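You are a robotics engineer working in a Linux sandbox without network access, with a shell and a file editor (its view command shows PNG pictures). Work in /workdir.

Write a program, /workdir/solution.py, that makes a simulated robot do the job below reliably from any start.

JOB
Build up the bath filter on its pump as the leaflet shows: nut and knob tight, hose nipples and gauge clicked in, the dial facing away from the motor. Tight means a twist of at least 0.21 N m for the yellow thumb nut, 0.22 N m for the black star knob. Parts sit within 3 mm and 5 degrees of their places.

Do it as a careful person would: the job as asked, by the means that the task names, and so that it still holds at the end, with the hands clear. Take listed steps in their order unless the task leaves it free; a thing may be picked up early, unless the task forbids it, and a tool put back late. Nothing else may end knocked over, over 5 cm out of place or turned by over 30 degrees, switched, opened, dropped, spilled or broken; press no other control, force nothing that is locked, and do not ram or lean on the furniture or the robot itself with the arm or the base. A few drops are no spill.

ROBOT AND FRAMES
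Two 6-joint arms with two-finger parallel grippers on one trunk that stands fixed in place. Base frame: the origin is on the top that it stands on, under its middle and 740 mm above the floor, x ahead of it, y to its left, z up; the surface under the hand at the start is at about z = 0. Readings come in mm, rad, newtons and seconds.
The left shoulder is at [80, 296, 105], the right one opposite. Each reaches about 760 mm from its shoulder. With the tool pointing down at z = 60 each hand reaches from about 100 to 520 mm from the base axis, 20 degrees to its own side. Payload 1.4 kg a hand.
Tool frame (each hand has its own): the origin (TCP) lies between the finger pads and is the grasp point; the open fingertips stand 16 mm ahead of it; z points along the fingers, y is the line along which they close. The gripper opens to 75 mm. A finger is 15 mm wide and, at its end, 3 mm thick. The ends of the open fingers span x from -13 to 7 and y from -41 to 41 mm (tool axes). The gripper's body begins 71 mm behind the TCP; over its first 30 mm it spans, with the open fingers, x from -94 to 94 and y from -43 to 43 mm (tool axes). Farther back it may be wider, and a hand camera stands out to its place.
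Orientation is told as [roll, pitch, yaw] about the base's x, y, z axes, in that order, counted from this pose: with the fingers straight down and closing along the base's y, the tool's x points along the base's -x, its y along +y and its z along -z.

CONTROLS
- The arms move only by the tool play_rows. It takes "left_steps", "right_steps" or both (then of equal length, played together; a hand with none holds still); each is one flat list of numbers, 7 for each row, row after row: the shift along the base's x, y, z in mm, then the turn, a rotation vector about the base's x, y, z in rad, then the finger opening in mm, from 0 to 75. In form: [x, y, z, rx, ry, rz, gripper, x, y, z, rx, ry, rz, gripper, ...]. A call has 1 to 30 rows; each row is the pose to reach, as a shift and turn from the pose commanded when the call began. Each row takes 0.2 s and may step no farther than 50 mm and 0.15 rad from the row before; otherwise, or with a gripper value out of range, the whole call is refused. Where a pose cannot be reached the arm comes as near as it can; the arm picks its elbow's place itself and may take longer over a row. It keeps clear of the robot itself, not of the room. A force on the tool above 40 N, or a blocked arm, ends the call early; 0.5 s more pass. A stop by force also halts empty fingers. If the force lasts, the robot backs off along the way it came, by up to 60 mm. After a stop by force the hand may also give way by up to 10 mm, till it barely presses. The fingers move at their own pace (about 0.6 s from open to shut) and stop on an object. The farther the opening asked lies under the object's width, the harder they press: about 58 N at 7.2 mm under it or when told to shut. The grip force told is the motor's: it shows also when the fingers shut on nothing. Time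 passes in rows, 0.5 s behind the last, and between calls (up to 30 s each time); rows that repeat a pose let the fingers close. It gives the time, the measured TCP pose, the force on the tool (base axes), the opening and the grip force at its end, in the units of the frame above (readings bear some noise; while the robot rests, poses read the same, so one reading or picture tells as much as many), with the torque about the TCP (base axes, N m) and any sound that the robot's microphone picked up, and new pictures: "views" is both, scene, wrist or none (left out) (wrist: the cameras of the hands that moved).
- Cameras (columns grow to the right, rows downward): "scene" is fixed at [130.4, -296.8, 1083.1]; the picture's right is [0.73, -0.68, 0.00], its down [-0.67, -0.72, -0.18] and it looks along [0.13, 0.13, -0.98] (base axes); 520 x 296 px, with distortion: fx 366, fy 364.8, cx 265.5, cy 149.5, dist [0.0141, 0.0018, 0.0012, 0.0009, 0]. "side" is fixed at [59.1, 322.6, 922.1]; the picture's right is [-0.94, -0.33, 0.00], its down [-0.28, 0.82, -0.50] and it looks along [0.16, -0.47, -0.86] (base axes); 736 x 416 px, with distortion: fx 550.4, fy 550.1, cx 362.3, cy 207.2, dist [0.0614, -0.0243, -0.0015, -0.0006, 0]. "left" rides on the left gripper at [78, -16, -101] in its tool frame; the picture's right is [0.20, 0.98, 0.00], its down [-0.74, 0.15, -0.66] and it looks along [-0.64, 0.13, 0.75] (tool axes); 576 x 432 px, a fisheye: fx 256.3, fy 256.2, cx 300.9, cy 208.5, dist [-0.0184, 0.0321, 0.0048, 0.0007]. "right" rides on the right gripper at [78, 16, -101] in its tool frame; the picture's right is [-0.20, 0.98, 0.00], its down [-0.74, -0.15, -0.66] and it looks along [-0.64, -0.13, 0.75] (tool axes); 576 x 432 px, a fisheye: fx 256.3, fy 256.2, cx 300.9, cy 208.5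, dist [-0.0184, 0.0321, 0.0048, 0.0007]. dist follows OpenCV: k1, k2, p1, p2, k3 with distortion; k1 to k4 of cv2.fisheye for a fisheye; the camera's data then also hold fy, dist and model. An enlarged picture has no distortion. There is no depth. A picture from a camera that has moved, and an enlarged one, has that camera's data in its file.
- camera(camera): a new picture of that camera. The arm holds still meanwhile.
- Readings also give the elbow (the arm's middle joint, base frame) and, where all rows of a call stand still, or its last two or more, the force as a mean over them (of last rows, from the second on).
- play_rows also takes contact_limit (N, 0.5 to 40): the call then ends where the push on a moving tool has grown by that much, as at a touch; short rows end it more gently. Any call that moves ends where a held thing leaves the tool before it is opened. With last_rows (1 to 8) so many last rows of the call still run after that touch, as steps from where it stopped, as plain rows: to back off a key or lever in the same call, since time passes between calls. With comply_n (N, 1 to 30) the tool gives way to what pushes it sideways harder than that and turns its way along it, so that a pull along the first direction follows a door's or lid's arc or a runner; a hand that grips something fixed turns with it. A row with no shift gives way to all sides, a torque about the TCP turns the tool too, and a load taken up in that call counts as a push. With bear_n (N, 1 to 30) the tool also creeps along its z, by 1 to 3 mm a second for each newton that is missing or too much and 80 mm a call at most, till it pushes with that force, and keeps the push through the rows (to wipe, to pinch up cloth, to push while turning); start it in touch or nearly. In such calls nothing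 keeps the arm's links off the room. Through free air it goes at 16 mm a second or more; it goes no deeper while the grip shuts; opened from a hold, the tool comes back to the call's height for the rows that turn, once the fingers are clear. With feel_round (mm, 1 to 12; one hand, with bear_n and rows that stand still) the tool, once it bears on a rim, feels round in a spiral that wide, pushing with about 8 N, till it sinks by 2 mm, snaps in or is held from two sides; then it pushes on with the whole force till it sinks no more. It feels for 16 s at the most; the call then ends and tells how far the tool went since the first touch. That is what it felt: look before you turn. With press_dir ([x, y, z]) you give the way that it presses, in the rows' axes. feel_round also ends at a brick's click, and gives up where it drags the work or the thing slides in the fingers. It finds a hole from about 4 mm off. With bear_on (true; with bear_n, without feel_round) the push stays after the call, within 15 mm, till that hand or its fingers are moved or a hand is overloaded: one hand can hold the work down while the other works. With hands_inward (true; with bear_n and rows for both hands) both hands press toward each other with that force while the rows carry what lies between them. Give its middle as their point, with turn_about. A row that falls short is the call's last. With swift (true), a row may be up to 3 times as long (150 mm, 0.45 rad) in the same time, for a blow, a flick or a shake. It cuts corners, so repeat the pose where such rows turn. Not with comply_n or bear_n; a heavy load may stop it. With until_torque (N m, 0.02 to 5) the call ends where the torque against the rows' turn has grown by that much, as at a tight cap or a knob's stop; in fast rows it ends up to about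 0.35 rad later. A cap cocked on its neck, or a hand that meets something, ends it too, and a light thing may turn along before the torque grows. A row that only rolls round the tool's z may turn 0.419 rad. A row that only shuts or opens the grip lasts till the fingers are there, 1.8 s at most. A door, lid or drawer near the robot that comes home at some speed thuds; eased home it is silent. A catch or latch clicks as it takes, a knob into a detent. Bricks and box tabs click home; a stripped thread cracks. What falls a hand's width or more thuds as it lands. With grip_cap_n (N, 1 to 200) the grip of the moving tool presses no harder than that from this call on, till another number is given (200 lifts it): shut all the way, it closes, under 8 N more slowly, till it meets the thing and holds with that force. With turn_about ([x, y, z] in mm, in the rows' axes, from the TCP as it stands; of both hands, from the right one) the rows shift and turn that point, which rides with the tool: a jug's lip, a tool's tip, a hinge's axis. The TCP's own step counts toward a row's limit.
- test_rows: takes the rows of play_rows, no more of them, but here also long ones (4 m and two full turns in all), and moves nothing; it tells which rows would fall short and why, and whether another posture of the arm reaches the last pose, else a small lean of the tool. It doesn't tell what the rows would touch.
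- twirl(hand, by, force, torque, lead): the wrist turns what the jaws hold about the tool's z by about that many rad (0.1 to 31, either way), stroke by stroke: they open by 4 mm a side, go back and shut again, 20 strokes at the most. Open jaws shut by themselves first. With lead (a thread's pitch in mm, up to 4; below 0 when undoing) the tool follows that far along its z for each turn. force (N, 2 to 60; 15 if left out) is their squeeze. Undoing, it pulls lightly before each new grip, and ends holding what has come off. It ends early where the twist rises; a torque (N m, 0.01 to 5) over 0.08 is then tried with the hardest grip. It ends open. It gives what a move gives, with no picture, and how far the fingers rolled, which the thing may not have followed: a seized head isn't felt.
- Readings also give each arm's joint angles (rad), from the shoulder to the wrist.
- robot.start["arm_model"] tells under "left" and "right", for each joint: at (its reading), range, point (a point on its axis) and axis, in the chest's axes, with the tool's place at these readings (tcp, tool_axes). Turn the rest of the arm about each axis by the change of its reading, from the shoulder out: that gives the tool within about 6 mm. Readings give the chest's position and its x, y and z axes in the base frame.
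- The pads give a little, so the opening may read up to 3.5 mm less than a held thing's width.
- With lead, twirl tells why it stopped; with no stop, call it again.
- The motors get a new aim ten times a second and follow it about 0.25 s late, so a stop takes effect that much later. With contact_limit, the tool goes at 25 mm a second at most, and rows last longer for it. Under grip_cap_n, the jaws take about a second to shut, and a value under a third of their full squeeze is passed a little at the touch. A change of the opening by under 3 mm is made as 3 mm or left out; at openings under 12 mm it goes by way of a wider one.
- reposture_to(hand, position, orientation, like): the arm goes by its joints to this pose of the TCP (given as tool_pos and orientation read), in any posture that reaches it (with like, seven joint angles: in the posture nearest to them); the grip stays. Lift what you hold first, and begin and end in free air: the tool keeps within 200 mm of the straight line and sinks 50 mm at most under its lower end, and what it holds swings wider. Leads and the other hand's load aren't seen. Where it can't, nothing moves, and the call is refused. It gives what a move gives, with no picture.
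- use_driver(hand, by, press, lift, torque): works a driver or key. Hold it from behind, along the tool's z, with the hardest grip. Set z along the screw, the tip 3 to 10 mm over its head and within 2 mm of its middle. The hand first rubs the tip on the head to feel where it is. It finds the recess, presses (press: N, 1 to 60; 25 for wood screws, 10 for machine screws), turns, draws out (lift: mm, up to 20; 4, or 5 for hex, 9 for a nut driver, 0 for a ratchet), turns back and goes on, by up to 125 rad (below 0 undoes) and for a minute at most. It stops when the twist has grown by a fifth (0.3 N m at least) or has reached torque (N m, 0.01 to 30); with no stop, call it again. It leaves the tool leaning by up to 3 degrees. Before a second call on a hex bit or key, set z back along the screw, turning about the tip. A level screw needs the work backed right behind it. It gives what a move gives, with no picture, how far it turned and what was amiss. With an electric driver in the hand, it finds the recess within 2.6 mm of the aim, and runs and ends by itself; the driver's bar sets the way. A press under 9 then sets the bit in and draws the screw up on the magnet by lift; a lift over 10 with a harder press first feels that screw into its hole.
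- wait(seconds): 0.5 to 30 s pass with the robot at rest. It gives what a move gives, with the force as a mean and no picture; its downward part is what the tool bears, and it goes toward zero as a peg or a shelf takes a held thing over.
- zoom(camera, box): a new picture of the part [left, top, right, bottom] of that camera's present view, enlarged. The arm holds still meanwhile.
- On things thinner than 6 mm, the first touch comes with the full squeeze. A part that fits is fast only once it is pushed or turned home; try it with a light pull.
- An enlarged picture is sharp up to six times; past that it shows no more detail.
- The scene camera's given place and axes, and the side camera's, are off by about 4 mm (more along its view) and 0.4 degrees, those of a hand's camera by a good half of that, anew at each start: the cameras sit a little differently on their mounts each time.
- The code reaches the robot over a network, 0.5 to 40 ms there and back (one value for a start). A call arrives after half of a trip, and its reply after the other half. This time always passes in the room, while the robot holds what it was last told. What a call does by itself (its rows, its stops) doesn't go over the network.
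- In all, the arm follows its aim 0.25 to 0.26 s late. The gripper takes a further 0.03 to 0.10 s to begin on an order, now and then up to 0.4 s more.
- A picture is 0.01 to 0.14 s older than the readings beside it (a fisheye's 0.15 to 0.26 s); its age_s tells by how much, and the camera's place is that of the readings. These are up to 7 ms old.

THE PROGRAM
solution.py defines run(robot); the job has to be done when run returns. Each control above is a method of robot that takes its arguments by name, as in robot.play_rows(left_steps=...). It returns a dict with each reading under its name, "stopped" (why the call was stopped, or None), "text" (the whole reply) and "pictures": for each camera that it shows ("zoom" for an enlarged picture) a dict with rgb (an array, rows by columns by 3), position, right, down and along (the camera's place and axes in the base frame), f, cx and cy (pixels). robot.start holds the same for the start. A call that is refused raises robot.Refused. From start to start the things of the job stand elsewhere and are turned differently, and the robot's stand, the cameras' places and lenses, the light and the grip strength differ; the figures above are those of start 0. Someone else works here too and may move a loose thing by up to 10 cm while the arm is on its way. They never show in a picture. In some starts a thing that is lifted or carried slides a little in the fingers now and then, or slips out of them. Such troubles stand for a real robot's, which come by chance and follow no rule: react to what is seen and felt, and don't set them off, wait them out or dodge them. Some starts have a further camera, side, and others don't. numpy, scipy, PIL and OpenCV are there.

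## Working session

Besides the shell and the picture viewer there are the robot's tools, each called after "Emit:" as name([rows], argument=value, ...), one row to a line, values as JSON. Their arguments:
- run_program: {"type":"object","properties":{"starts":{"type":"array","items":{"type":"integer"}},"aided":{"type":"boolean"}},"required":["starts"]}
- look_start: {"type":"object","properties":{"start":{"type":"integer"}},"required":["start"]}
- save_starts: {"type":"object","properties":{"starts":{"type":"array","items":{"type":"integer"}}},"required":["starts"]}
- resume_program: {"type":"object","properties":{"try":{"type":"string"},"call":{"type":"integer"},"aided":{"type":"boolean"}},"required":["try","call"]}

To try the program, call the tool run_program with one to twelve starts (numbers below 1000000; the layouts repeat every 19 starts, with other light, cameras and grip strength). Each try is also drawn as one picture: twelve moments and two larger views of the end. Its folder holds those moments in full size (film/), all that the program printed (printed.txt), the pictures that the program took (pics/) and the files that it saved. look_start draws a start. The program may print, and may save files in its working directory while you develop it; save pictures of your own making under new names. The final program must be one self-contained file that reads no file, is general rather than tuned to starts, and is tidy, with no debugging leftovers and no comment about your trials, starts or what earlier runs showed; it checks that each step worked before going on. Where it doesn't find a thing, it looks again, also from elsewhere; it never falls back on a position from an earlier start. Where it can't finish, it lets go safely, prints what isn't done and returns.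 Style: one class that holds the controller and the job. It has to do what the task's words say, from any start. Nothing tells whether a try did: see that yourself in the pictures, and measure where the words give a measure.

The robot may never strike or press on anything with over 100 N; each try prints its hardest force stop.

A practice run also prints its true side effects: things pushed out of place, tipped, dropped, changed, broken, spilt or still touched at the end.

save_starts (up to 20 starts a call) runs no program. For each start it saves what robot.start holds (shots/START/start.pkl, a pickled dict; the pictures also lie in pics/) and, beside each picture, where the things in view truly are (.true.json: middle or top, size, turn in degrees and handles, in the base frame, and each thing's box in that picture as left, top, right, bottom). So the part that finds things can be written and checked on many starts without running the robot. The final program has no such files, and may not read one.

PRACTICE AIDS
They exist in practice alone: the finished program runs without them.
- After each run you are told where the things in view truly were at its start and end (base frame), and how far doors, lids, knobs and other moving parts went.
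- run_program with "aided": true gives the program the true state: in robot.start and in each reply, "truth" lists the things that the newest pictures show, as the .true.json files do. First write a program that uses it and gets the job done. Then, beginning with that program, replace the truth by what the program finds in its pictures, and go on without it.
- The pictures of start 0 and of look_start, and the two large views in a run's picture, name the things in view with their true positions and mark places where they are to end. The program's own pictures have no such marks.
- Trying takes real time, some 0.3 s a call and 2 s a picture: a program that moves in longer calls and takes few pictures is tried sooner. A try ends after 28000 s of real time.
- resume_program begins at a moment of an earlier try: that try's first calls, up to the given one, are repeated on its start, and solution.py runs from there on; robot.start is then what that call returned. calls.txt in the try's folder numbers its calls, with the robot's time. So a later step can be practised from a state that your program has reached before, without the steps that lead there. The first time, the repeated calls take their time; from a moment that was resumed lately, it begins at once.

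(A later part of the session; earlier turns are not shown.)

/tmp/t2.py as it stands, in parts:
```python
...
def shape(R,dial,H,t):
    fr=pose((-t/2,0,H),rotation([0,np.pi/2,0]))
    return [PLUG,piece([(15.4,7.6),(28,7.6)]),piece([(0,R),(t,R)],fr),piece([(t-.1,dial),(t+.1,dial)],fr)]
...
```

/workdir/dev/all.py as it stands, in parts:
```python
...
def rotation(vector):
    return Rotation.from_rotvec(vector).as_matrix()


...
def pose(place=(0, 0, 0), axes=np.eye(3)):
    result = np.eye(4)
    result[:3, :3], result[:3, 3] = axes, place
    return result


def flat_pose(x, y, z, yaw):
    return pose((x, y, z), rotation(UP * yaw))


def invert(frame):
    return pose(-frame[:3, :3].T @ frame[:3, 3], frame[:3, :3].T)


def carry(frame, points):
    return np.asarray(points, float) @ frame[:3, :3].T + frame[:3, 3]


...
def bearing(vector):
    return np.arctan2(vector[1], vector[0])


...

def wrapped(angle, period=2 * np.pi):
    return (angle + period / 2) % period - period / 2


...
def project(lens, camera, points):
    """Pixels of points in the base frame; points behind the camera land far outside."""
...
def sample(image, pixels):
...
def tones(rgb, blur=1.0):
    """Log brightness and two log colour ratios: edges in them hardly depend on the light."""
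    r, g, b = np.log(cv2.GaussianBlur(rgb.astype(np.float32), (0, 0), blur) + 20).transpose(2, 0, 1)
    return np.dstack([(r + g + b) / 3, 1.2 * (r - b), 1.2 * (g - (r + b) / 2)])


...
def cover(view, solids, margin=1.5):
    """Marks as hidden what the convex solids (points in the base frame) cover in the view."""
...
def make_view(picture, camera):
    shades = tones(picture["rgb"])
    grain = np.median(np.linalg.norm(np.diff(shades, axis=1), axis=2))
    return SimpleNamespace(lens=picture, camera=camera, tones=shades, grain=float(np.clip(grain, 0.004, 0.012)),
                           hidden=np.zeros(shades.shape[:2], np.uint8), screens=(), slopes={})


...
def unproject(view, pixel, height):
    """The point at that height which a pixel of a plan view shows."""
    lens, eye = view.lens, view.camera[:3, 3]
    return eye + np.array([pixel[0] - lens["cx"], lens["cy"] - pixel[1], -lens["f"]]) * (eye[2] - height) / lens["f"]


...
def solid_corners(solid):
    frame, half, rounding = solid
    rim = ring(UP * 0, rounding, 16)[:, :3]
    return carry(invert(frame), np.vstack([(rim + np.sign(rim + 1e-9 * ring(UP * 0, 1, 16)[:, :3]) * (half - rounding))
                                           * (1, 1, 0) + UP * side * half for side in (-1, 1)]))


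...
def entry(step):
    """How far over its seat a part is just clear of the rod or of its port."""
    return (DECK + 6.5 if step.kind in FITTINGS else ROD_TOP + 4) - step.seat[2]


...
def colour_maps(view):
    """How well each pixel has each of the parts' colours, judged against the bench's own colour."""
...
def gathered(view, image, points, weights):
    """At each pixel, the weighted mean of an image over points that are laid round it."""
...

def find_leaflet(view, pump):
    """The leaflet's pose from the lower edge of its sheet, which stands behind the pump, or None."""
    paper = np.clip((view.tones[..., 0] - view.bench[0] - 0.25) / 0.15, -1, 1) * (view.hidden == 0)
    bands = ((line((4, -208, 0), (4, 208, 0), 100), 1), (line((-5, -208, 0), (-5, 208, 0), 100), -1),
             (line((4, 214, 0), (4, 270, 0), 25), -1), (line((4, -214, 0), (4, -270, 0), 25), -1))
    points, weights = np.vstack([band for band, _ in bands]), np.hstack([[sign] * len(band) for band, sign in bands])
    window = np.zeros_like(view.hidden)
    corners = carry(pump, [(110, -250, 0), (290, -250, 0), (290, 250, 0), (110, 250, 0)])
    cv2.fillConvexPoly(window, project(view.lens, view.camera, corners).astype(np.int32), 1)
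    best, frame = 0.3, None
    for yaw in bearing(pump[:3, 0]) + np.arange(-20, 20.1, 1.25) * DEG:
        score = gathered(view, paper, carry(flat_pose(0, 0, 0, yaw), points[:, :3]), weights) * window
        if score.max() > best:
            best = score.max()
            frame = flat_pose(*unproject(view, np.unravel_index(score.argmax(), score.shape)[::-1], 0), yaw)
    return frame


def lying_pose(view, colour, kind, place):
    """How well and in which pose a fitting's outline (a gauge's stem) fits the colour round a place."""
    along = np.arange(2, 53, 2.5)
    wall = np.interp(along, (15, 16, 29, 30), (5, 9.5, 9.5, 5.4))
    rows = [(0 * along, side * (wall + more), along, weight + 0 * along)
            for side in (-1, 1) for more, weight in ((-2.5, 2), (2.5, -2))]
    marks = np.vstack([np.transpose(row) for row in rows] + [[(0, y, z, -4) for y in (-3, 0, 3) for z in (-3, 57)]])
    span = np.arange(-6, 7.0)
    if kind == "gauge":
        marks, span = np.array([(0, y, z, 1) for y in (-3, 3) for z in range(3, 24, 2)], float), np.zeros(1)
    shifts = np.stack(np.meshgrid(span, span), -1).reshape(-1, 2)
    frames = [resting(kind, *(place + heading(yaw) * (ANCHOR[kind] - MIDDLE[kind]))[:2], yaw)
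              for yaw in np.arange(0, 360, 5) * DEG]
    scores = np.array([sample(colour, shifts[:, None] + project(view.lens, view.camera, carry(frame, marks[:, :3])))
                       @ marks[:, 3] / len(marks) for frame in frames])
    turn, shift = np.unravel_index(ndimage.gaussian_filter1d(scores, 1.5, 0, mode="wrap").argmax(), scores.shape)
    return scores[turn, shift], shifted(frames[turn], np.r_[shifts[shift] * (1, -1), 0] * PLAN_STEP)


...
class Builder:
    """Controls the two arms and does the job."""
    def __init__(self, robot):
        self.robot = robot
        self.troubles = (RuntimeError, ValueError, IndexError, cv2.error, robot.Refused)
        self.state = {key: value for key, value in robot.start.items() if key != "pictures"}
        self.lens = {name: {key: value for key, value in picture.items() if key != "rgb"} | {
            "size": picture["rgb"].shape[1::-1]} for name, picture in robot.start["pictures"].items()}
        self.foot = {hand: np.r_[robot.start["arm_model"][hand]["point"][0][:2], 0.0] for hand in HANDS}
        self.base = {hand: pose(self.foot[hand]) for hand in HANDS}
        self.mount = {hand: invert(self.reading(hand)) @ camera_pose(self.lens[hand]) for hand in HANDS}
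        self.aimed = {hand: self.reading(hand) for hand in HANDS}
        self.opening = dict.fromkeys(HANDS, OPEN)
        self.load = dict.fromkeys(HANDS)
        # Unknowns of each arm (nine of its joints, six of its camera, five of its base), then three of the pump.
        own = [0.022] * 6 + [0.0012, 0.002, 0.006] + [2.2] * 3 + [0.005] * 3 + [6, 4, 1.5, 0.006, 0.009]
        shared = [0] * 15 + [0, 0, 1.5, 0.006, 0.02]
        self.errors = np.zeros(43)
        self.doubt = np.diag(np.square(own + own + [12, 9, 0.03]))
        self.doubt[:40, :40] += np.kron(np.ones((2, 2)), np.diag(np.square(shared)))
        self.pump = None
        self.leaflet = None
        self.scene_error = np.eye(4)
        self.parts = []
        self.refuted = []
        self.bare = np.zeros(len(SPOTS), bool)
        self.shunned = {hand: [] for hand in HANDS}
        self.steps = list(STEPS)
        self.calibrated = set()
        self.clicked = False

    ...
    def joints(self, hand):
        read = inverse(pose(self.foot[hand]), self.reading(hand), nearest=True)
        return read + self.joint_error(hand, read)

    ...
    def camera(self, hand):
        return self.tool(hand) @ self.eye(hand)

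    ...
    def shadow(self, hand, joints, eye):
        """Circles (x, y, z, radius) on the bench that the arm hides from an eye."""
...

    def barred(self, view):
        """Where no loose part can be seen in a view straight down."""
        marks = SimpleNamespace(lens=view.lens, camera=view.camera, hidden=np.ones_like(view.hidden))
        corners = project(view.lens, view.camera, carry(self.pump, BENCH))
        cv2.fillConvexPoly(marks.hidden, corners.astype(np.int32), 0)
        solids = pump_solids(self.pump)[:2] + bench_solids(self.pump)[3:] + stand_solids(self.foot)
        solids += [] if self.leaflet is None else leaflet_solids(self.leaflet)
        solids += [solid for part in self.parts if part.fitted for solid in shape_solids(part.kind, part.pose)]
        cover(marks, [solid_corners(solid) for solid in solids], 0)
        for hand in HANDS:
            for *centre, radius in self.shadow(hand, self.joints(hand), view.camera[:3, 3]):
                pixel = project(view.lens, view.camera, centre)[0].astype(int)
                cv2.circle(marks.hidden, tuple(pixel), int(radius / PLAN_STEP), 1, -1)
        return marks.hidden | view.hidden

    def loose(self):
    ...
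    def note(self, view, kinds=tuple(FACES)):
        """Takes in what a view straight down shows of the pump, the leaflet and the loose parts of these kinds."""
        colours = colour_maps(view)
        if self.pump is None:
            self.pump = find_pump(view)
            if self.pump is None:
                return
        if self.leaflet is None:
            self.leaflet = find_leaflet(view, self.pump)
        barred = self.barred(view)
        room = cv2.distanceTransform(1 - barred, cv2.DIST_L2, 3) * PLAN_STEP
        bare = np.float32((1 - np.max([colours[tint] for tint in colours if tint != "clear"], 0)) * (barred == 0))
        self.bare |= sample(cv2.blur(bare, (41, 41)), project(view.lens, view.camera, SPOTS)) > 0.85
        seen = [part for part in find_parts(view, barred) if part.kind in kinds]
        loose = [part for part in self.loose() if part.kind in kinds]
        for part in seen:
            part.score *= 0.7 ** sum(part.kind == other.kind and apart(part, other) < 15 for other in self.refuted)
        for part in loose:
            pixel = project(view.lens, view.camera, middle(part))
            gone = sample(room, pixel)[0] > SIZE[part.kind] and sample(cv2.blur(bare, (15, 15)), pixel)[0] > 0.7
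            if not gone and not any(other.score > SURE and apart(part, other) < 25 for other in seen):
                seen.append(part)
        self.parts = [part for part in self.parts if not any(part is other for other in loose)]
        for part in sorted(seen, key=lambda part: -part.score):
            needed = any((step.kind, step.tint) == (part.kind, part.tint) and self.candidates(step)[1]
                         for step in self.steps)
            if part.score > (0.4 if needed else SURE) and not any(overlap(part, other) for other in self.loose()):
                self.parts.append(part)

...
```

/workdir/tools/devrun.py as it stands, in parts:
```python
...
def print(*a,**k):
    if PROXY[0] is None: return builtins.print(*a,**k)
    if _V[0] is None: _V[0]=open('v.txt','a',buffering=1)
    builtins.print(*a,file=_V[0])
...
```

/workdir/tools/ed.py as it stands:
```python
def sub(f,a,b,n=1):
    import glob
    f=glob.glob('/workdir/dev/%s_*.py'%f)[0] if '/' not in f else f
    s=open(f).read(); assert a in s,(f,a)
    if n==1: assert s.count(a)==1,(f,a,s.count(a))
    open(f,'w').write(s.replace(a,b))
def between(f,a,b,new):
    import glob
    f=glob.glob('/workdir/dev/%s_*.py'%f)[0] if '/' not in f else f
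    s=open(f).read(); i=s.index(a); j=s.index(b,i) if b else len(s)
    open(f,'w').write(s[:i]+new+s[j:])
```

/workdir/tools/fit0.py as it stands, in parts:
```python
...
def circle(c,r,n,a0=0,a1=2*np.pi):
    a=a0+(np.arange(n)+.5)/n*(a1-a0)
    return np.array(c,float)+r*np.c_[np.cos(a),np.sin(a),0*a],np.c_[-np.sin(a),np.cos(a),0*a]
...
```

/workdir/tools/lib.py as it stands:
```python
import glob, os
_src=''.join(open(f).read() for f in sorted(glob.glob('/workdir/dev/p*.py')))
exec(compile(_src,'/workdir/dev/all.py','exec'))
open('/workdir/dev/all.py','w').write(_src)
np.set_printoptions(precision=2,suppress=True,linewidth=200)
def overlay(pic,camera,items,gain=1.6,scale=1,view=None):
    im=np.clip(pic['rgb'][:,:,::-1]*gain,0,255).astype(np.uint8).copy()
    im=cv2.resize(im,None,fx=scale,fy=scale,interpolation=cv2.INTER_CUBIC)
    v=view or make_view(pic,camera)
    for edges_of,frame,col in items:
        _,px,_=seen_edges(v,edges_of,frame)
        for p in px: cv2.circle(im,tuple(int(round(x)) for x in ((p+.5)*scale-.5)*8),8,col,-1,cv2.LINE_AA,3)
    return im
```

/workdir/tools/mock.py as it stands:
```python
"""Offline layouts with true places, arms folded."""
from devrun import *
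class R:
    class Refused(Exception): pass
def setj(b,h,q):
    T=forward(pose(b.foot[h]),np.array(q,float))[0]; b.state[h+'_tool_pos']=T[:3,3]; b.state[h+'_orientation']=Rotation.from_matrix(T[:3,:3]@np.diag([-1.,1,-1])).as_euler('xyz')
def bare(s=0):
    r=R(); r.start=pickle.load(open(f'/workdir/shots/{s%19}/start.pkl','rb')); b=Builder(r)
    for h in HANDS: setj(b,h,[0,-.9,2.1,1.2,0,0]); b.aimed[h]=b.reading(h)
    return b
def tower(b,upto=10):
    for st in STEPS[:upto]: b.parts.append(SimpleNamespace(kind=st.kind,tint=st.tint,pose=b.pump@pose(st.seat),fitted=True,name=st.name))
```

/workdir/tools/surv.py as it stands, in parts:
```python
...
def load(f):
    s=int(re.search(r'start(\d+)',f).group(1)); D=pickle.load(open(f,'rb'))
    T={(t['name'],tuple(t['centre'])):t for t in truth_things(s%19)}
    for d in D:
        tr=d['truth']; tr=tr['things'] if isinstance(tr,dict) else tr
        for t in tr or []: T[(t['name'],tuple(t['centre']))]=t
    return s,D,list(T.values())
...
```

```bash
cd /workdir/tools; export OMP_NUM_THREADS=1; cat > plans.py <<'E'
"""Rebuilds the overviews of a run: yields (builder, view) for its first plan pictures."""
from devrun import *
import __main__,glob,re
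class Refused(Exception): pass
__main__.Refused=Refused
def num(f): return int(re.findall(r'(\d+)',f)[-1])
def overviews_of(d,count=3):
    cps=sorted(glob.glob(d+'/cp*.pkl'),key=num)
    if not cps or not os.path.exists(d+'/log.pkl'): return
    D=pickle.load(open(cps[0],'rb')); b=Builder.__new__(Builder); b.__dict__.update(D['b'])
    log=pickle.load(open(d+'/log.pkl','rb'))['log']
    if b.pump is None: return
    b.pump=invert(b.scene_error)@b.pump
    eye=np.array(b.lens['scene']['position'],float)
    for f in sorted(glob.glob(d+'/plan*.jpg'),key=num)[:count]:
        rgb=cv2.imread(f)[...,::-1].copy()
        if rgb.shape[:2]!=(1200,700) or num(f)>D['n']: continue
        for n,name,k,r in log:
            if n<=num(f): b.state.update(r)
        v=make_view({"rgb":rgb,"f":eye[2]/PLAN_STEP,"cx":(eye[0]+200)/PLAN_STEP,"cy":(900-eye[1])/PLAN_STEP},pose(eye,np.diag([1.,-1,-1])))
        v.hidden=cv2.dilate((rgb.max(2)<6).astype(np.uint8),np.ones((7,7),np.uint8)); v.name=f
        yield b,v
E
cat > t_leaf2.py <<'E'
from plans import *
ims=[]
for d in ['032_start75','027_start22','022_start11','027_start29','028_start51','028_start49']:
    for b,v in overviews_of('/workdir/runs/'+d,1):
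        colour_maps(v)
        paper = np.clip((v.tones[..., 0] - v.bench[0] - 0.25) / 0.15, -1, 1)
        L=find_leaflet(v,b.pump)
        im=np.hstack([v.lens['rgb'][...,::-1],np.dstack([np.uint8(127+127*paper)]*3)]).copy()
        q=carry(L@pose(axes=rotation([0,LEAFLET_LEAN,0])),[(0,-210,0),(0,210,0),(0,210,297),(0,-210,297)])
        px=project(v.lens,v.camera,q).astype(np.int32)
        cv2.polylines(im,[px],True,(0,255,0),1)
        c=px.mean(0).astype(int); y0=int(np.clip(c[1]-300,0,600))
        ims.append(np.hstack([im[y0:y0+600,350:700],im[y0:y0+600,1050:1400]]))
while len(ims)%2: ims.append(0*ims[0])
cv2.imwrite('/workdir/view/a.png',np.vstack([np.hstack(ims[k:k+2]) for k in range(0,len(ims),2)]))
E
timeout 500 python t_leaf2.py
```

```text
(no output)
```

View /workdir/view/a.png

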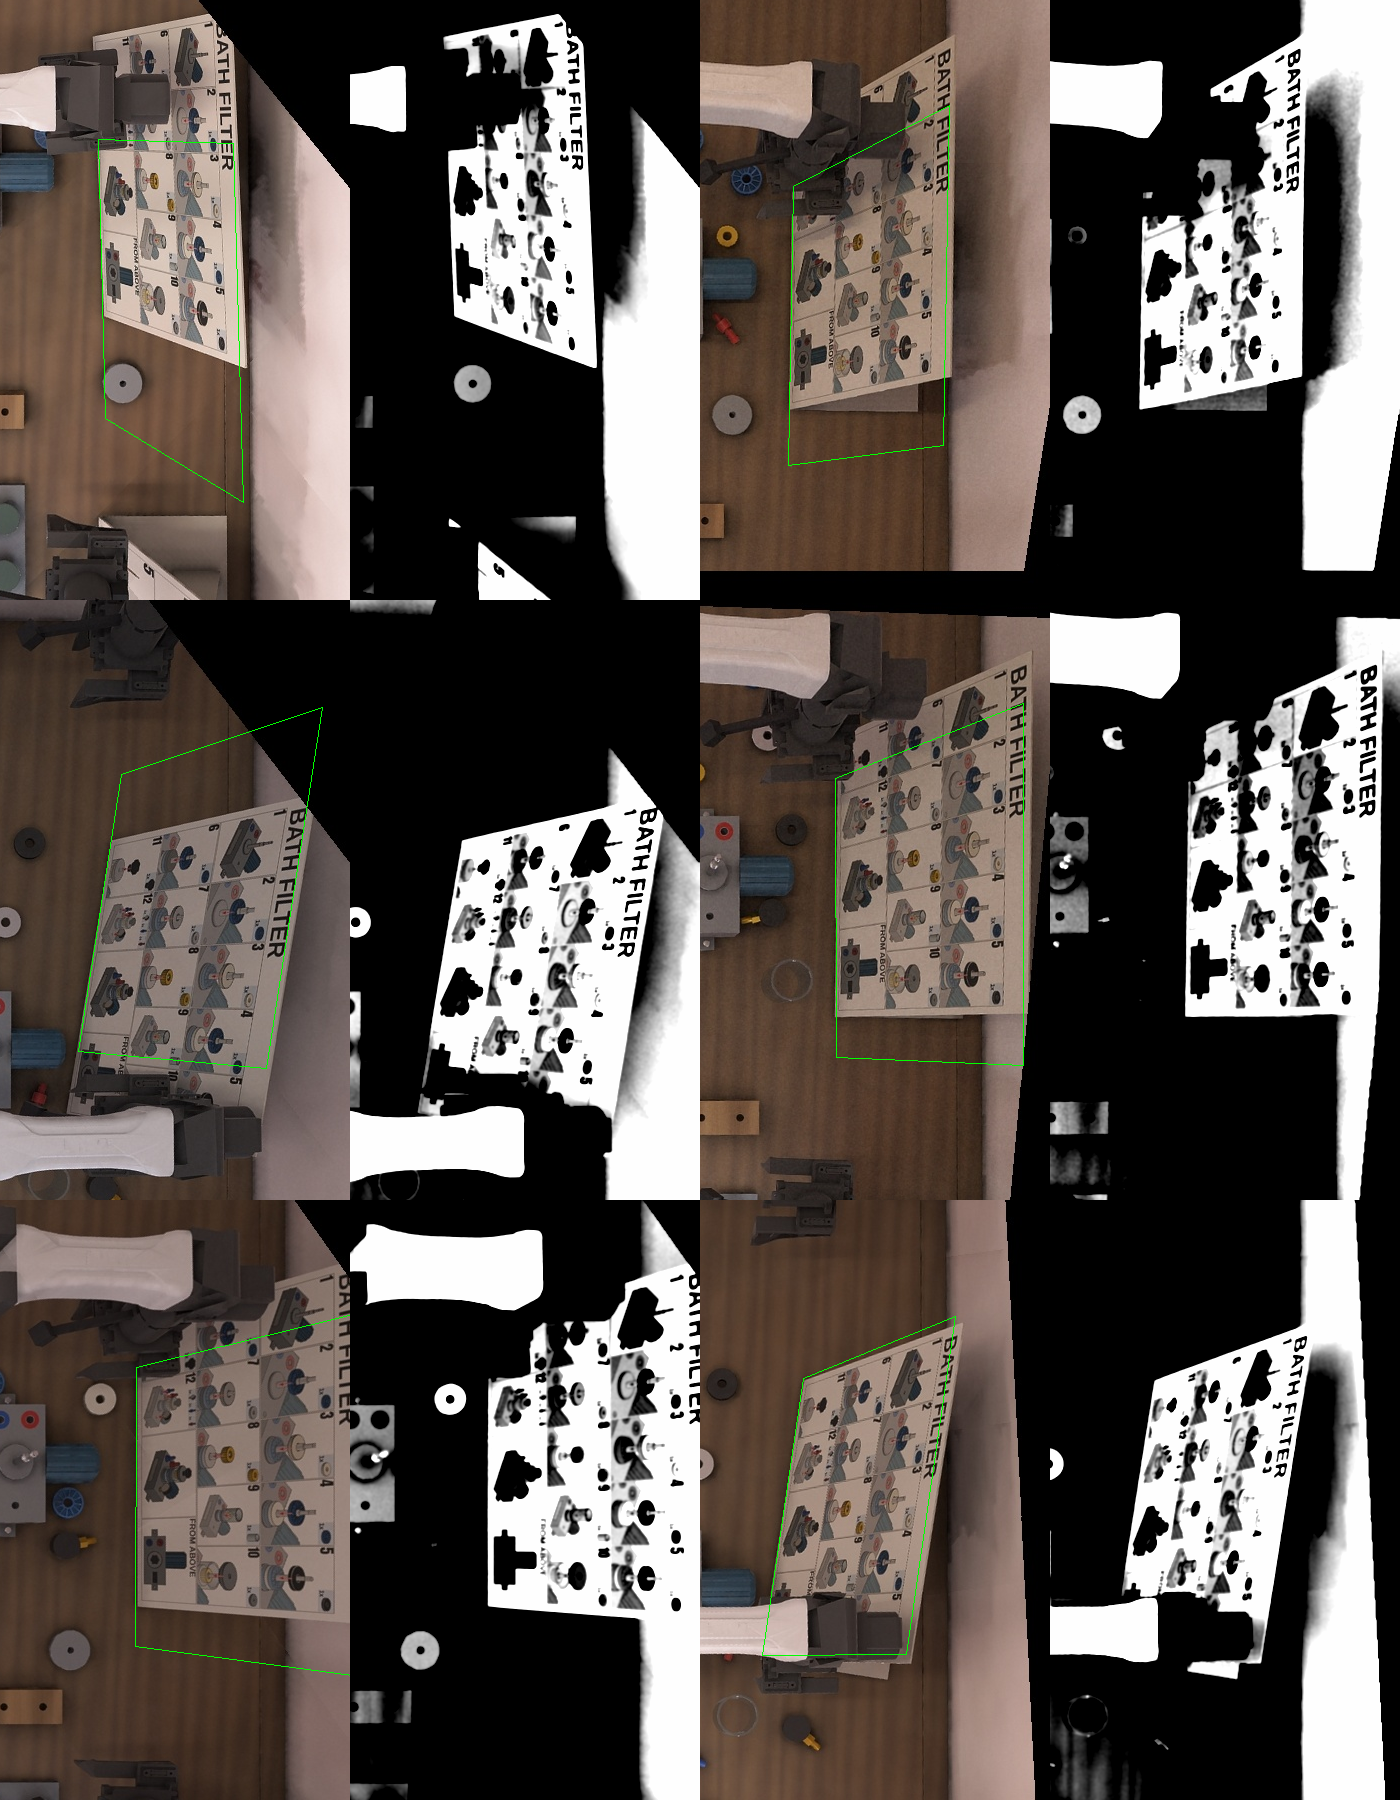

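```bash
cd /workdir/tools; export OMP_NUM_THREADS=1; cat ed.py; python - <<'E'
from ed import *
between('p4b','def find_leaflet','def lying_pose','''def find_leaflet(view, pump, hidden):
    """How well and in which pose the leaflet's sheet fits behind the pump: by its lower edge, then by its sides."""
    paper = np.clip((view.tones[..., 0] - view.bench[0] - 0.25) / 0.15, -1, 1) * (hidden == 0)
    edge = np.array([(x, y, 0) for x in (4, -5) for y in range(-206, 207, 4)], float)
    sides = np.array([(0, side * y, z) for y in (204, 217) for side in (-1, 1) for z in range(4, 209, 4)], float)
    signs = np.repeat([1, -1], len(edge) // 2)
    window = np.zeros_like(hidden)
    corners = carry(pump, [(110, -250, 0), (290, -250, 0), (290, 250, 0), (110, 250, 0)])
    cv2.fillConvexPoly(window, project(view.lens, view.camera, corners).astype(np.int32), 1)
    fits = []
    for yaw in bearing(pump[:3, 0]) + np.arange(-20, 20.1, 1.25) * DEG:
        score = gathered(view, paper, carry(flat_pose(0, 0, 0, yaw), edge), signs) * window
        pixel = np.unravel_index(score.argmax(), score.shape)[::-1]
        fits.append((score.max(), flat_pose(*unproject(view, pixel, 0), yaw)))
    frame = max(fits, key=first)[1]
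    marks = np.vstack([edge, sides @ rotation([0, LEAFLET_LEAN, 0]).T])
    weights = np.r_[signs, signs] / len(marks)
    frames = [frame @ pose((0, y, 0)) for y in range(-250, 251, 3)]
    return max(((sample(paper, project(view.lens, view.camera, carry(each, marks))) @ weights, each)
                for each in frames), key=first)


''')
sub('p1','''def wrapped(''','''def first(entry):
    return entry[0]


def wrapped(''')
sub('p7','''        cover(marks, [solid_corners(solid) for solid in solids], 0)
        for hand in HANDS:
            for *centre, radius in self.shadow(hand, self.joints(hand), view.camera[:3, 3]):
                pixel = project(view.lens, view.camera, centre)[0].astype(int)
                cv2.circle(marks.hidden, tuple(pixel), int(radius / PLAN_STEP), 1, -1)
        return marks.hidden | view.hidden
''','''        cover(marks, [solid_corners(solid) for solid in solids], 0)
        return marks.hidden | self.masked(view)
''')
sub('p7','''    def barred(self, view):''','''    def masked(self, view):
        """What a view straight down leaves out, or the arms hide in it."""
        hidden = view.hidden.copy()
        for hand in HANDS:
            for *centre, radius in self.shadow(hand, self.joints(hand), view.camera[:3, 3]):
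                pixel = project(view.lens, view.camera, centre)[0].astype(int)
                cv2.circle(hidden, tuple(pixel), int(radius / PLAN_STEP), 1, -1)
        return hidden

    def barred(self, view):''')
E
cat > t_leaf2.py <<'E'
from plans import *
for d in sorted(glob.glob('/workdir/runs/032_*')+glob.glob('/workdir/runs/028_*')+glob.glob('/workdir/runs/027_*')):
    s=num(d); out=[]
    for b,v in overviews_of(d,3):
        colour_maps(v); t=time.time()
        sc,L=find_leaflet(v,b.pump,b.masked(v)); r=invert(b.pump)@L
        out.append('%.2f %s %.0f'%(sc,r[:2,3].round(),np.degrees(bearing(r[:3,0]))))
    print(d[-12:],s%19,' | '.join(out),'%.1fs'%(time.time()-t) if out else '')
E
timeout 560 python t_leaf2.py
```

```text
def sub(f,a,b,n=1):
    import glob
    f=glob.glob('/workdir/dev/%s_*.py'%f)[0] if '/' not in f else f
    s=open(f).read(); assert a in s,(f,a)
    if n==1: assert s.count(a)==1,(f,a,s.count(a))
    open(f,'w').write(s.replace(a,b))
def between(f,a,b,new):
    import glob
    f=glob.glob('/workdir/dev/%s_*.py'%f)[0] if '/' not in f else f
    s=open(f).read(); i=s.index(a); j=s.index(b,i) if b else len(s)
    open(f,'w').write(s[:i]+new+s[j:])
/027_start19 0 0.93 [185. -73.] -4 | 1.00 [186. -70.] -4 5.0s
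/027_start20 1 0.77 [175. 106.] 0 | 1.00 [175. 103.] 0 | 1.00 [175. 105.] 0 3.4s
/027_start21 2 0.79 [205.  16.] 1 | 1.00 [207.  19.] 1 3.4s
/027_start22 3 0.62 [182.  24.] -1 | 0.96 [179.  24.] -1 | 0.94 [179.  24.] -1 3.3s
/027_start23 4 0.79 [190. -53.] -1 | 0.89 [193. -53.] -1 | 0.99 [191. -55.] -1 3.4s
/027_start24 5 0.79 [196.   5.] 3 | 1.00 [195.   5.] 3 3.1s
/027_start25 6 0.90 [200. -24.] -1 | 1.00 [200. -23.] -1 | 1.00 [200. -23.] -1 3.0s
/027_start28 9 0.77 [188. -52.] 0 | 0.99 [187. -53.] 0 | 0.98 [187. -53.] 0 3.0s
/027_start29 10 0.75 [196.   3.] 0 | 0.96 [196.   5.] 0 | 0.95 [196.   5.] 0 3.2s
/027_start31 12 0.63 [199.  25.] 2 | 0.97 [203.  19.] 2 | 0.96 [203.  19.] 2 3.2s
/027_start36 17 1.00 [194.  89.] 3 | 1.00 [194.  89.] 3 3.7s
/027_start37 18 0.74 [190. -10.] 2 | 0.98 [191. -10.] 2 | 1.00 [191. -10.] 2 3.0s
/028_start38 0 0.74 [184. -71.] -5 | 0.92 [183. -71.] -4 4.6s
/028_start41 3  
/028_start42 4 0.74 [188. -53.] -1 | 0.98 [188. -53.] -1 | 0.98 [187. -52.] -1 3.4s
/028_start45 7 0.82 [215. -67.] -4 | 0.87 [216. -69.] -4 3.7s
/028_start46 8 0.78 [195.  82.] 4 | 0.99 [195.  81.] 4 | 0.99 [195.  81.] 4 3.5s
/028_start49 11 0.71 [168. 107.] -9 | 0.80 [166. 102.] -9 | 0.78 [166. 102.] -9 3.0s
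/028_start50 12 0.77 [202.  16.] 3 | 1.00 [199.  21.] 3 | 1.00 [199.  21.] 3 2.9s
/028_start51 13 0.65 [195.   0.] 0 | 1.00 [195.   0.] 0 | 0.99 [195.   0.] 0 3.3s
/028_start52 14 0.85 [165.   7.] -0 | 0.98 [168.   7.] -0 | 0.98 [168.   7.] -0 3.0s
/028_start53 15 0.78 [199.  53.] 0 | 1.00 [198.  55.] -1 | 1.00 [198.  55.] -1 2.9s
/028_start54 16 0.68 [186.  31.] 1 | 0.99 [186.  32.] 1 | 0.99 [186.  32.] 1 3.2s
/028_start56 18  
032_start121 7 0.86 [213. -68.] -4 | 0.90 [214. -68.] -4 3.2s
/032_start57 0 0.89 [185. -78.] -4 | 0.99 [185. -76.] -4 4.2s
/032_start58 1 0.77 [173. 109.] 0 | 0.95 [172. 104.] 1 3.3s
/032_start59 2 0.81 [203.  17.] 1 | 1.00 [201.  16.] 1 3.1s
/032_start60 3 0.30 [182.  18.] -0 | 0.93 [182.  19.] -0 | 0.65 [180.  22.] -1 3.1s
/032_start62 5 0.83 [192.   5.] 4 | 1.00 [192.   2.] 4 | 1.00 [192.   2.] 4 3.0s
/032_start63 6 0.81 [203. -25.] -1 | 1.00 [203. -25.] -1 | 1.00 [203. -25.] -1 3.4s
/032_start66 9 0.59 [188. -49.] 0 | 1.00 [188. -49.] 0 | 1.00 [188. -49.] 0 3.6s
/032_start67 10 0.43 [195.  -0.] 1 | 0.98 [200.   4.] 0 | 0.98 [199.   6.] -1 3.9s
/032_start71 14 0.91 [171.  12.] 1 | 1.00 [166.  12.] 0 | 1.00 [166.  12.] 0 3.2s
/032_start74 17 0.98 [193.  87.] 2 | 0.97 [193.  87.] 2 3.8s
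/032_start75 18 0.65 [190.  -8.] 1 | 0.98 [187. -11.] 2 | 0.98 [187. -11.] 2 3.6s
```

```bash
cd /workdir/tools; python - <<'E'
from ed import *
sub('p7','''        if self.leaflet is None:
            self.leaflet = find_leaflet(view, self.pump)
''','''        if self.leaflet_match < 0.85:
            self.leaflet_match, self.leaflet = max((self.leaflet_match, self.leaflet),
                                                   find_leaflet(view, self.pump, self.masked(view)), key=first)
''')
sub('p5','''        self.leaflet = None
''','''        self.leaflet = None
        self.leaflet_match = 0.25
''')
E
cd /workdir; sed -n 1,60p runs/032_start121/v.txt | cut -c1-260; grep -c . runs/032_start121/calls.txt; tail -5 runs/032_start121/v.txt
```

```text
pump [352.58  33.4 ] 90 leaflet True
parts dark gauge 774,232 1.07 h-59 | blue nipple 562,117 1.00 h-50 | light disc 31,107 0.98 | light disc -96,146 0.98 | blue disc 119,-76 0.98 | blue disc 265,143 0.98 | blue disc 209,-106 0.98 | light lid 629,-118 0.97 | yellow nut 225,-29 0.97 | dark disc 13
pump [352.58  33.4 ] 90 leaflet True
parts dark gauge 774,232 1.07 h-59 | blue nipple 562,117 1.00 h-50 | blue disc 119,-76 0.98 | blue disc 209,-106 0.98 | light disc 31,107 0.98 | blue disc 265,143 0.98 | light disc -96,146 0.98 | light lid 628,-118 0.97 | yellow nut 225,-29 0.97 | dark disc 13
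== checkpoint 18 t=26.5 first blue grid
PLAN first blue grid [ 209.97 -106.65] left lean 31 cost 2.5  (11.3s)
   [21] fit0 see_fingers  step [-1.47  1.34  0.15] [ 0.03 -0.21  0.03] sup 0.98 n 124 sur 1.0
   [22] fit1 see_pump  step [10.46  4.71  2.71] [ 1.8  -2.69 -1.38] sup 0.98 n 254 sur 2.2
   [25] fit2 see_pump  step [ 0.14 -0.14 -1.78] [-0.04 -0.12 -0.23] sup 0.97 n 257 sur 1.6
   [28] fit3 see_pump  step [-0.81 -0.51  1.66] [-0.01  0.06 -0.19] sup 0.98 n 234 sur 2.1
   [31] fit4 see_loose disc step [-0.25 -4.96  3.46] [-0.55  0.    0.64] sup 0.91 n 219 sur 1.6
   [36] fit5 see_loose disc step [-0.24 -0.31  0.54] [-0.1  -0.06 -0.02] sup 0.97 n 209 sur 0.8
  [41] t=67 pick -> True
   [44] fit6 see_pump  step [ 0.26 -0.96 -0.31] [ 0.07 -0.06 -0.12] sup 0.90 n 173 sur 1.5
   [45] fit7 see_load disc step [-0.21  0.06  0.7 ] [-0.02  0.07  0.01] sup 0.97 n 158 sur 1.1
   [47] fit8 see_pump  step [-0.33 -0.53 -0.27] [ 0.1  -0.01 -0.  ] sup 0.89 n 188 sur 1.0
   [48] fit9 see_load disc step [-0.18  0.07  0.62] [ 0.    0.05 -0.  ] sup 0.97 n 158 sur 0.9
  [48] t=72 aim -> 5.24
  [49] t=77 lower -> True
   [52] fit10 see_pump  step [ 0.49  0.28 -0.3 ] [0.05 0.03 0.01] sup 0.91 n 163 sur 0.9
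   [53] fit11 see_standing disc step [-0.53  0.68 -0.01] [ 0.01 -0.13  0.  ] sup 0.87 n 171 sur 1.2
  [53] t=81 see_standing -> -0.01
== checkpoint 53 t=80.6 white disc
PLAN white disc [-102.47  144.75] left lean 31 cost 2.8  (4.1s)
  [53] t=81 pick -> False
PLAN white disc [-102.47  144.75] left lean 23 cost 4.3  (0.6s)
  [53] t=81 pick -> False
PLAN white disc [-102.47  144.75] left lean 23 cost 5.6  (0.4s)
   [57] fit12 see_loose disc step [ 0.   -3.38  0.31] [-0.02  0.08  2.29] sup 0.88 n 219 sur 0.4
   [61] fit13 see_loose disc step [-0.36 -0.09 -0.27] [-0.03  0.02  0.03] sup 0.95 n 220 sur 0.4
  [66] t=130 pick -> True
!! white disc: there is no clear way for the left arm
!! white disc: there is no clear way for the left arm
!! white disc: there is no clear way for the left arm
   [76] TEXT left hand would fall short: row 5, 6, 7, 8, 9 (row 5: the arm would meet the robot's body; short by 22.0 mm and 0.122 rad; another posture of the arm reaches the last pose)
   [79] TEXT left hand would fall short: row 5, 6, 7, 8, 9 (row 5: the arm would meet the robot's body; short by 21.0 mm and 0.105 rad; another posture of the arm reaches the last pose)
!! white disc: there is no clear way for the left arm
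  [86] t=402 put_down -> None
pump [346.9   29.61] 89 leaflet True
parts dark gauge 769,226 1.06 h-59 | blue nipple 556,113 1.02 h-50 | light disc 221,210 0.98 | blue disc 113,-78 0.98 | light disc 25,104 0.98 | blue disc 260,140 0.98 | light lid 622,-122 0.97 | yellow nut 219,-32 0.97 | dark disc 132,136 0.91 | red nipple 47
  [96] t=409 recover -> None
PLAN white disc [221.83 210.64] left lean 31 cost 3.5  (0.4s)
   [99] fit14 see_loose disc step [-3.08 -0.5   0.06] [ 0.11 -0.05  2.4 ] sup 0.94 n 218 sur 0.7
   [103] fit15 see_loose disc step [ 0.44  0.08 -0.05] [-0.01 -0.   -0.02] sup 0.94 n 214 sur 0.2
  [107] t=428 pick -> True
   [110] fit16 see_pump  step [ 0.36  1.11 -0.09] [0.   0.16 0.16] sup 0.98 n 112 sur 2.0
   [111] fit17 see_load disc step [-0.68  0.03  0.39] [-0.21 -0.    0.12] sup 0.91 n 149 sur 1.3
   [114] fit18 see_pump  step [0.83 0.85 0.18] [-0.04  0.08  0.12] sup 0.94 n 154 sur 1.9
   [115] fit19 see_load disc step [-0.61  0.07  0.37] [-0.22  0.05  0.13] sup 0.91 n 151 sur 1.3
  [115] t=435 aim -> 4.19
  [116] t=440 lower -> True
   [119] fit20 see_pump  step [ 0.36  0.31 -0.06] [-0.02  0.07  0.02] sup 0.98 n 124 sur 0.8
   [120] fit21 see_standing disc step [ 0.61 -0.1  -0.02] [ 0.01  0.   -0.  ] sup 0.87 n 150 sur 0.9
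   [120] fit22 see_standing disc step [-0.3   0.77 -0.72] [0.06 0.28 0.  ] sup 0.50 n 165 sur 1.3
  [120] t=443 see_standing -> -0.02
== checkpoint 120 t=442.6 second blue grid
PLAN second blue grid [260.69 140.61] right lean 31 cost 2.5  (0.7s)
   [125] fit23 see_fingers  step [ 1.98  0.46 -1.73] [-0.02 -0.16  0.13] sup 0.98 n 121 sur 1.3
   [126] fit24 see_pump  step [-4.64 15.11  9.71] [ 3.27  1.15 -3.72] sup 1.00 n 256 sur 3.4
   [129] fit25 see_pump  step [-0.38  1.82  0.99] [ 0.32 -0.42  0.12] sup 1.00 n 239 sur 1.7
826
errors left [ 0.67  0.68  1.02 -0.07  3.3  -2.25  0.03 -0.16  0.65] [ 0.3  -1.34 -1.35] [ 0.04  0.27 -0.05] base [ 2.33  1.65 -0.23] [ 0.19 -0.99]
errors right [ 0.09 -0.18  0.58  1.    1.12 -4.51  0.06 -0.02  0.25] [-3.18 -1.04  0.78] [-0.1   0.28 -0.13] base [ 2.51 -0.29 -2.11] [-0.2  -1.01]
scene_error [-5.03 -5.18] pump [347.6  27.7]
time {'zoom': (201, 312), 'play_rows': (510, 1532), 'test_rows': (115, 319)} cpu 1383
!! left: 0 real 4011 s
```

```bash
cd /workdir/tools; cat replay.py; cat calls.py; python calls.py 032_start121 53 87 | cut -c1-230
```

```text
import sys,glob,re; sys.path.insert(0,'/workdir/tools')
from mock import *
from PIL import Image
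def views(r):
    L=pickle.load(open(f'/workdir/runs/{r}/log.pkl','rb')); log={}; st={}
    for n,name,k,rep in L['log']: st=st|rep; log[n]=(name,k,st)
    key=lambda d:(tuple(np.round(d['position'],1)),d['cx'],d['cy'],d['f'])
    idx={key(json.load(open(j))):j[:-4]+'png' for j in glob.glob(f'/workdir/runs/{r}/pics/*zoom.json')}
    for i,f in enumerate(L['fits']):
        g=[idx[key(f['lens'])]] if key(f['lens']) in idx else []
        if not g: continue
        pic=dict(f['lens'],rgb=np.array(Image.open(g[0]).convert('RGB')))
        v=make_view(pic,f['camera']); v.hidden=np.unpackbits(f['hidden'])[:v.hidden.size].reshape(v.hidden.shape)
        v.screens=f.get('screens',()); v.hand=log[f['n']][1]['camera']
        yield i,f,v,log[f['n']][2]
import sys,pickle,numpy as np
np.set_printoptions(precision=2,suppress=True,linewidth=200)
r=sys.argv[1]; a,b=int(sys.argv[2]),int(sys.argv[3])
L=pickle.load(open(f'/workdir/runs/{r}/log.pkl','rb'))['log']
st={}
for n,name,k,rep in L:
    prev=st; st=st|rep
    if a<=n<=b and name!='zoom':
        h='left' if 'left_steps' in k else 'right' if 'right_steps' in k else None
        if h is None: print(n,name,k); continue
        rows=np.array(k[h+'_steps']).reshape(-1,7)
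        d=np.array(st[h+'_tool_pos'])-prev[h+'_tool_pos'] if prev else 0
        print(n,h,len(rows),'asked',rows[-1],'went',d,'at',st[h+'_tool_pos'],'F',st[h+'_force'],'w',st[h+'_grip_width'],{x:y for x,y in k.items() if 'steps' not in x},(rep.get('stopped') or '')[:60], rep.get('heard') or '')
54 left 30 asked [-448.93  101.41 -161.78    0.18   -0.05   -2.09   75.  ] went [0. 0. 0.] at [350.1, 34.3, 186.5] F [-1.3, 1.9, -1.0] w 57.9 {}  
55 left 30 asked [-490.89  178.94 -114.95    0.22    0.52   -1.64   58.  ] went [-490.7  180.7 -115. ] at [-140.6, 215.0, 71.5] F [0.1, 0.0, -0.2] w 57.9 {}  
56 left 13 asked [ 43.31 -77.2  -14.63  -0.44  -0.2   -0.44  58.  ] went [ 43.  -78.8 -14.8] at [-97.6, 136.2, 56.7] F [-0.9, 0.7, 0.9] w 57.9 {}  
58 left 1 asked [ -1.14  -3.84 -31.67   0.    -0.01   0.    75.  ] went [0. 0. 0.] at [-97.6, 136.2, 56.7] F [-0.9, 0.7, 0.9] w 57.9 {}  
59 left 4 asked [ -0.65  -3.65 -20.79   0.    -0.     0.    58.  ] went [  0.5  -3.  -19.9] at [-97.1, 133.2, 36.8] F [0.8, 1.3, -0.1] w 57.9 {}  
60 left 3 asked [-0.66 -0.35 -0.47 -0.    0.   -0.   58.  ] went [-1.5 -1.  -0.9] at [-98.6, 132.2, 35.9] F [-0.6, 0.0, 0.0] w 57.9 {}  
62 left 1 asked [ -0.51   0.08 -11.13  -0.     0.    -0.    75.  ] went [0. 0. 0.] at [-98.6, 132.2, 35.9] F [-0.6, 0.0, 0.0] w 57.9 {}  
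63 left 3 asked [ -0.59  -0.07 -11.11  -0.     0.     0.    58.  ] went [ -1.3  -0.8 -10.7] at [-99.9, 131.4, 25.2] F [0.6, -0.7, 1.1] w 57.9 {}  
64 left 3 asked [ 0.4   0.44 -0.21  0.    0.    0.   58.  ] went [ 0.   0.3 -0.3] at [-99.9, 131.7, 24.9] F [1.4, 1.2, 3.1] w 57.9 {}  
65 left 9 asked [-0.4  -0.29  0.06 -0.    0.   -0.    0.  ] went [ 0.1  0.8 -0.3] at [-99.8, 132.5, 24.6] F [0.4, -0.9, 5.2] w 44.4 {'grip_cap_n': 25}  
66 left 2 asked [ 0.77  0.73 24.91  0.    0.    0.    0.  ] went [ 0.3  0.5 24.9] at [-99.5, 133.0, 49.5] F [0.4, -0.1, -2.4] w 44.4 {}  
67 right 10 asked [ -33.49 -223.03   17.24    0.11    0.21   -1.1    75.  ] went [0. 0. 0.] at [210.1, -299.6, 206.0] F [0.4, -0.2, 0.8] w 75.0 {}  
68 right 13 asked [ -33.27 -222.83   16.84    0.11    0.21   -1.1    75.  ] went [ -33.6 -224.7   17.3] at [176.5, -524.3, 223.3] F [0.4, -1.0, 0.9] w 75.0 {}  
69 left 2 asked [ 0.21  0.29 20.2  -0.    0.   -0.    0.  ] went [ 0.9  0.6 18.9] at [-98.9, 133.5, 68.9] F [0.8, -0.3, -2.5] w 44.4 {}  
70 right 1 asked [ 0.21  1.47 -0.06  0.    0.    0.   75.  ] went [0. 0. 0.] at [176.4, -524.1, 223.3] F [-0.1, -0.8, 0.8] w 75.0 {}  
71 right 4 asked [ 0.11  0.73 -0.03  0.    0.    0.   75.  ] went [ 0.4  0.6 -0.1] at [176.8, -523.5, 223.2] F [-0.3, -0.1, -0.3] w 75.0 {}  
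72 left 2 asked [ 0.63  0.28 19.6  -0.    0.    0.    0.  ] went [ 0.9  0.1 18.6] at [-98.2, 133.3, 87.8] F [0.1, -0.2, -3.3] w 44.4 {}  
73 right 1 asked [-0.19  0.77  0.04  0.    0.    0.   75.  ] went [0. 0. 0.] at [176.8, -523.4, 223.2] F [-0.5, -0.1, -0.1] w 75.0 {}  
74 right 4 asked [-0.09  0.38  0.02  0.    0.    0.   75.  ] went [0.4 0.5 0.2] at [177.2, -522.9, 223.4] F [0.7, -1.0, 1.3] w 75.0 {}  
75 left 2 asked [ 0.73  0.18 19.64  0.   -0.    0.    0.  ] went [ 1.4  0.2 20.5] at [-96.8, 133.5, 109.0] F [-1.4, 2.0, -3.1] w 44.4 {}  
76 left 29 asked [618.1   49.97 -90.31   0.02   0.     2.19  75.  ] went [0. 0. 0.] at [-96.8, 133.5, 109.0] F [-1.4, 2.0, -3.1] w 44.4 {}  
77 right 1 asked [-0.49  0.07 -0.06  0.01  0.   -0.   75.  ] went [0. 0. 0.] at [177.1, -522.7, 223.3] F [-0.7, -0.8, -0.1] w 75.0 {}  
78 right 4 asked [-0.24  0.03 -0.03  0.    0.   -0.   75.  ] went [-0.4 -0.1  0. ] at [176.7, -522.8, 223.3] F [-0.7, 1.4, -1.7] w 75.0 {}  
79 left 29 asked [618.2   50.27 -90.71   0.03   0.     2.19  75.  ] went [0. 0. 0.] at [-96.9, 133.2, 109.4] F [0.1, -0.4, -0.2] w 44.4 {}  
80 left 2 asked [ 0.93  0.07 20.44  0.   -0.    0.    0.  ] went [ 0.9  0.9 19.3] at [-96.0, 134.1, 128.7] F [-0.2, -0.3, -1.4] w 44.4 {}  
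81 left 17 asked [ 317.71   78.17 -108.46   -0.05    0.03    2.97   75.  ] went [0. 0. 0.] at [-96.0, 134.1, 128.7] F [-0.2, -0.3, -1.4] w 44.4 {}  
82 left 29 asked [291.24  45.34 -76.76   0.08   0.05   2.65   0.  ] went [289.5  45.1 -76.1] at [193.5, 179.2, 52.6] F [2.7, -2.0, 1.6] w 44.4 {}  
83 left 6 asked [26.76 33.43 -6.97  0.01 -0.08  0.32  0.  ] went [28.1 32.4 -7.4] at [221.6, 211.6, 45.2] F [0.1, -0.6, -0.7] w 44.4 {}  
84 left 5 asked [  0.     0.21 -24.21   0.    -0.     0.     0.  ] went [ -0.6   1.1 -24.3] at [221.0, 212.7, 20.9] F [0.9, -0.6, 0.5] w 44.4 {}  
85 left 3 asked [-0.36  0.21 -0.07  0.    0.   -0.   58.  ] went [-0.2  0.5 -0.3] at [220.8, 213.2, 20.6] F [0.9, -1.9, 0.8] w 58.5 {}  
86 left 4 asked [ 0.05  0.6  31.73  0.   -0.   -0.   58.  ] went [-0.6 -0.4 31. ] at [220.2, 212.8, 51.6] F [1.0, 0.5, -0.9] w 58.5 {}  
87 left 10 asked [ -8.75  96.09 159.92   0.05  -0.33  -0.17  75.  ] went [0. 0. 0.] at [220.2, 212.8, 51.6] F [1.0, 0.5, -0.9] w 58.5 {}  
```

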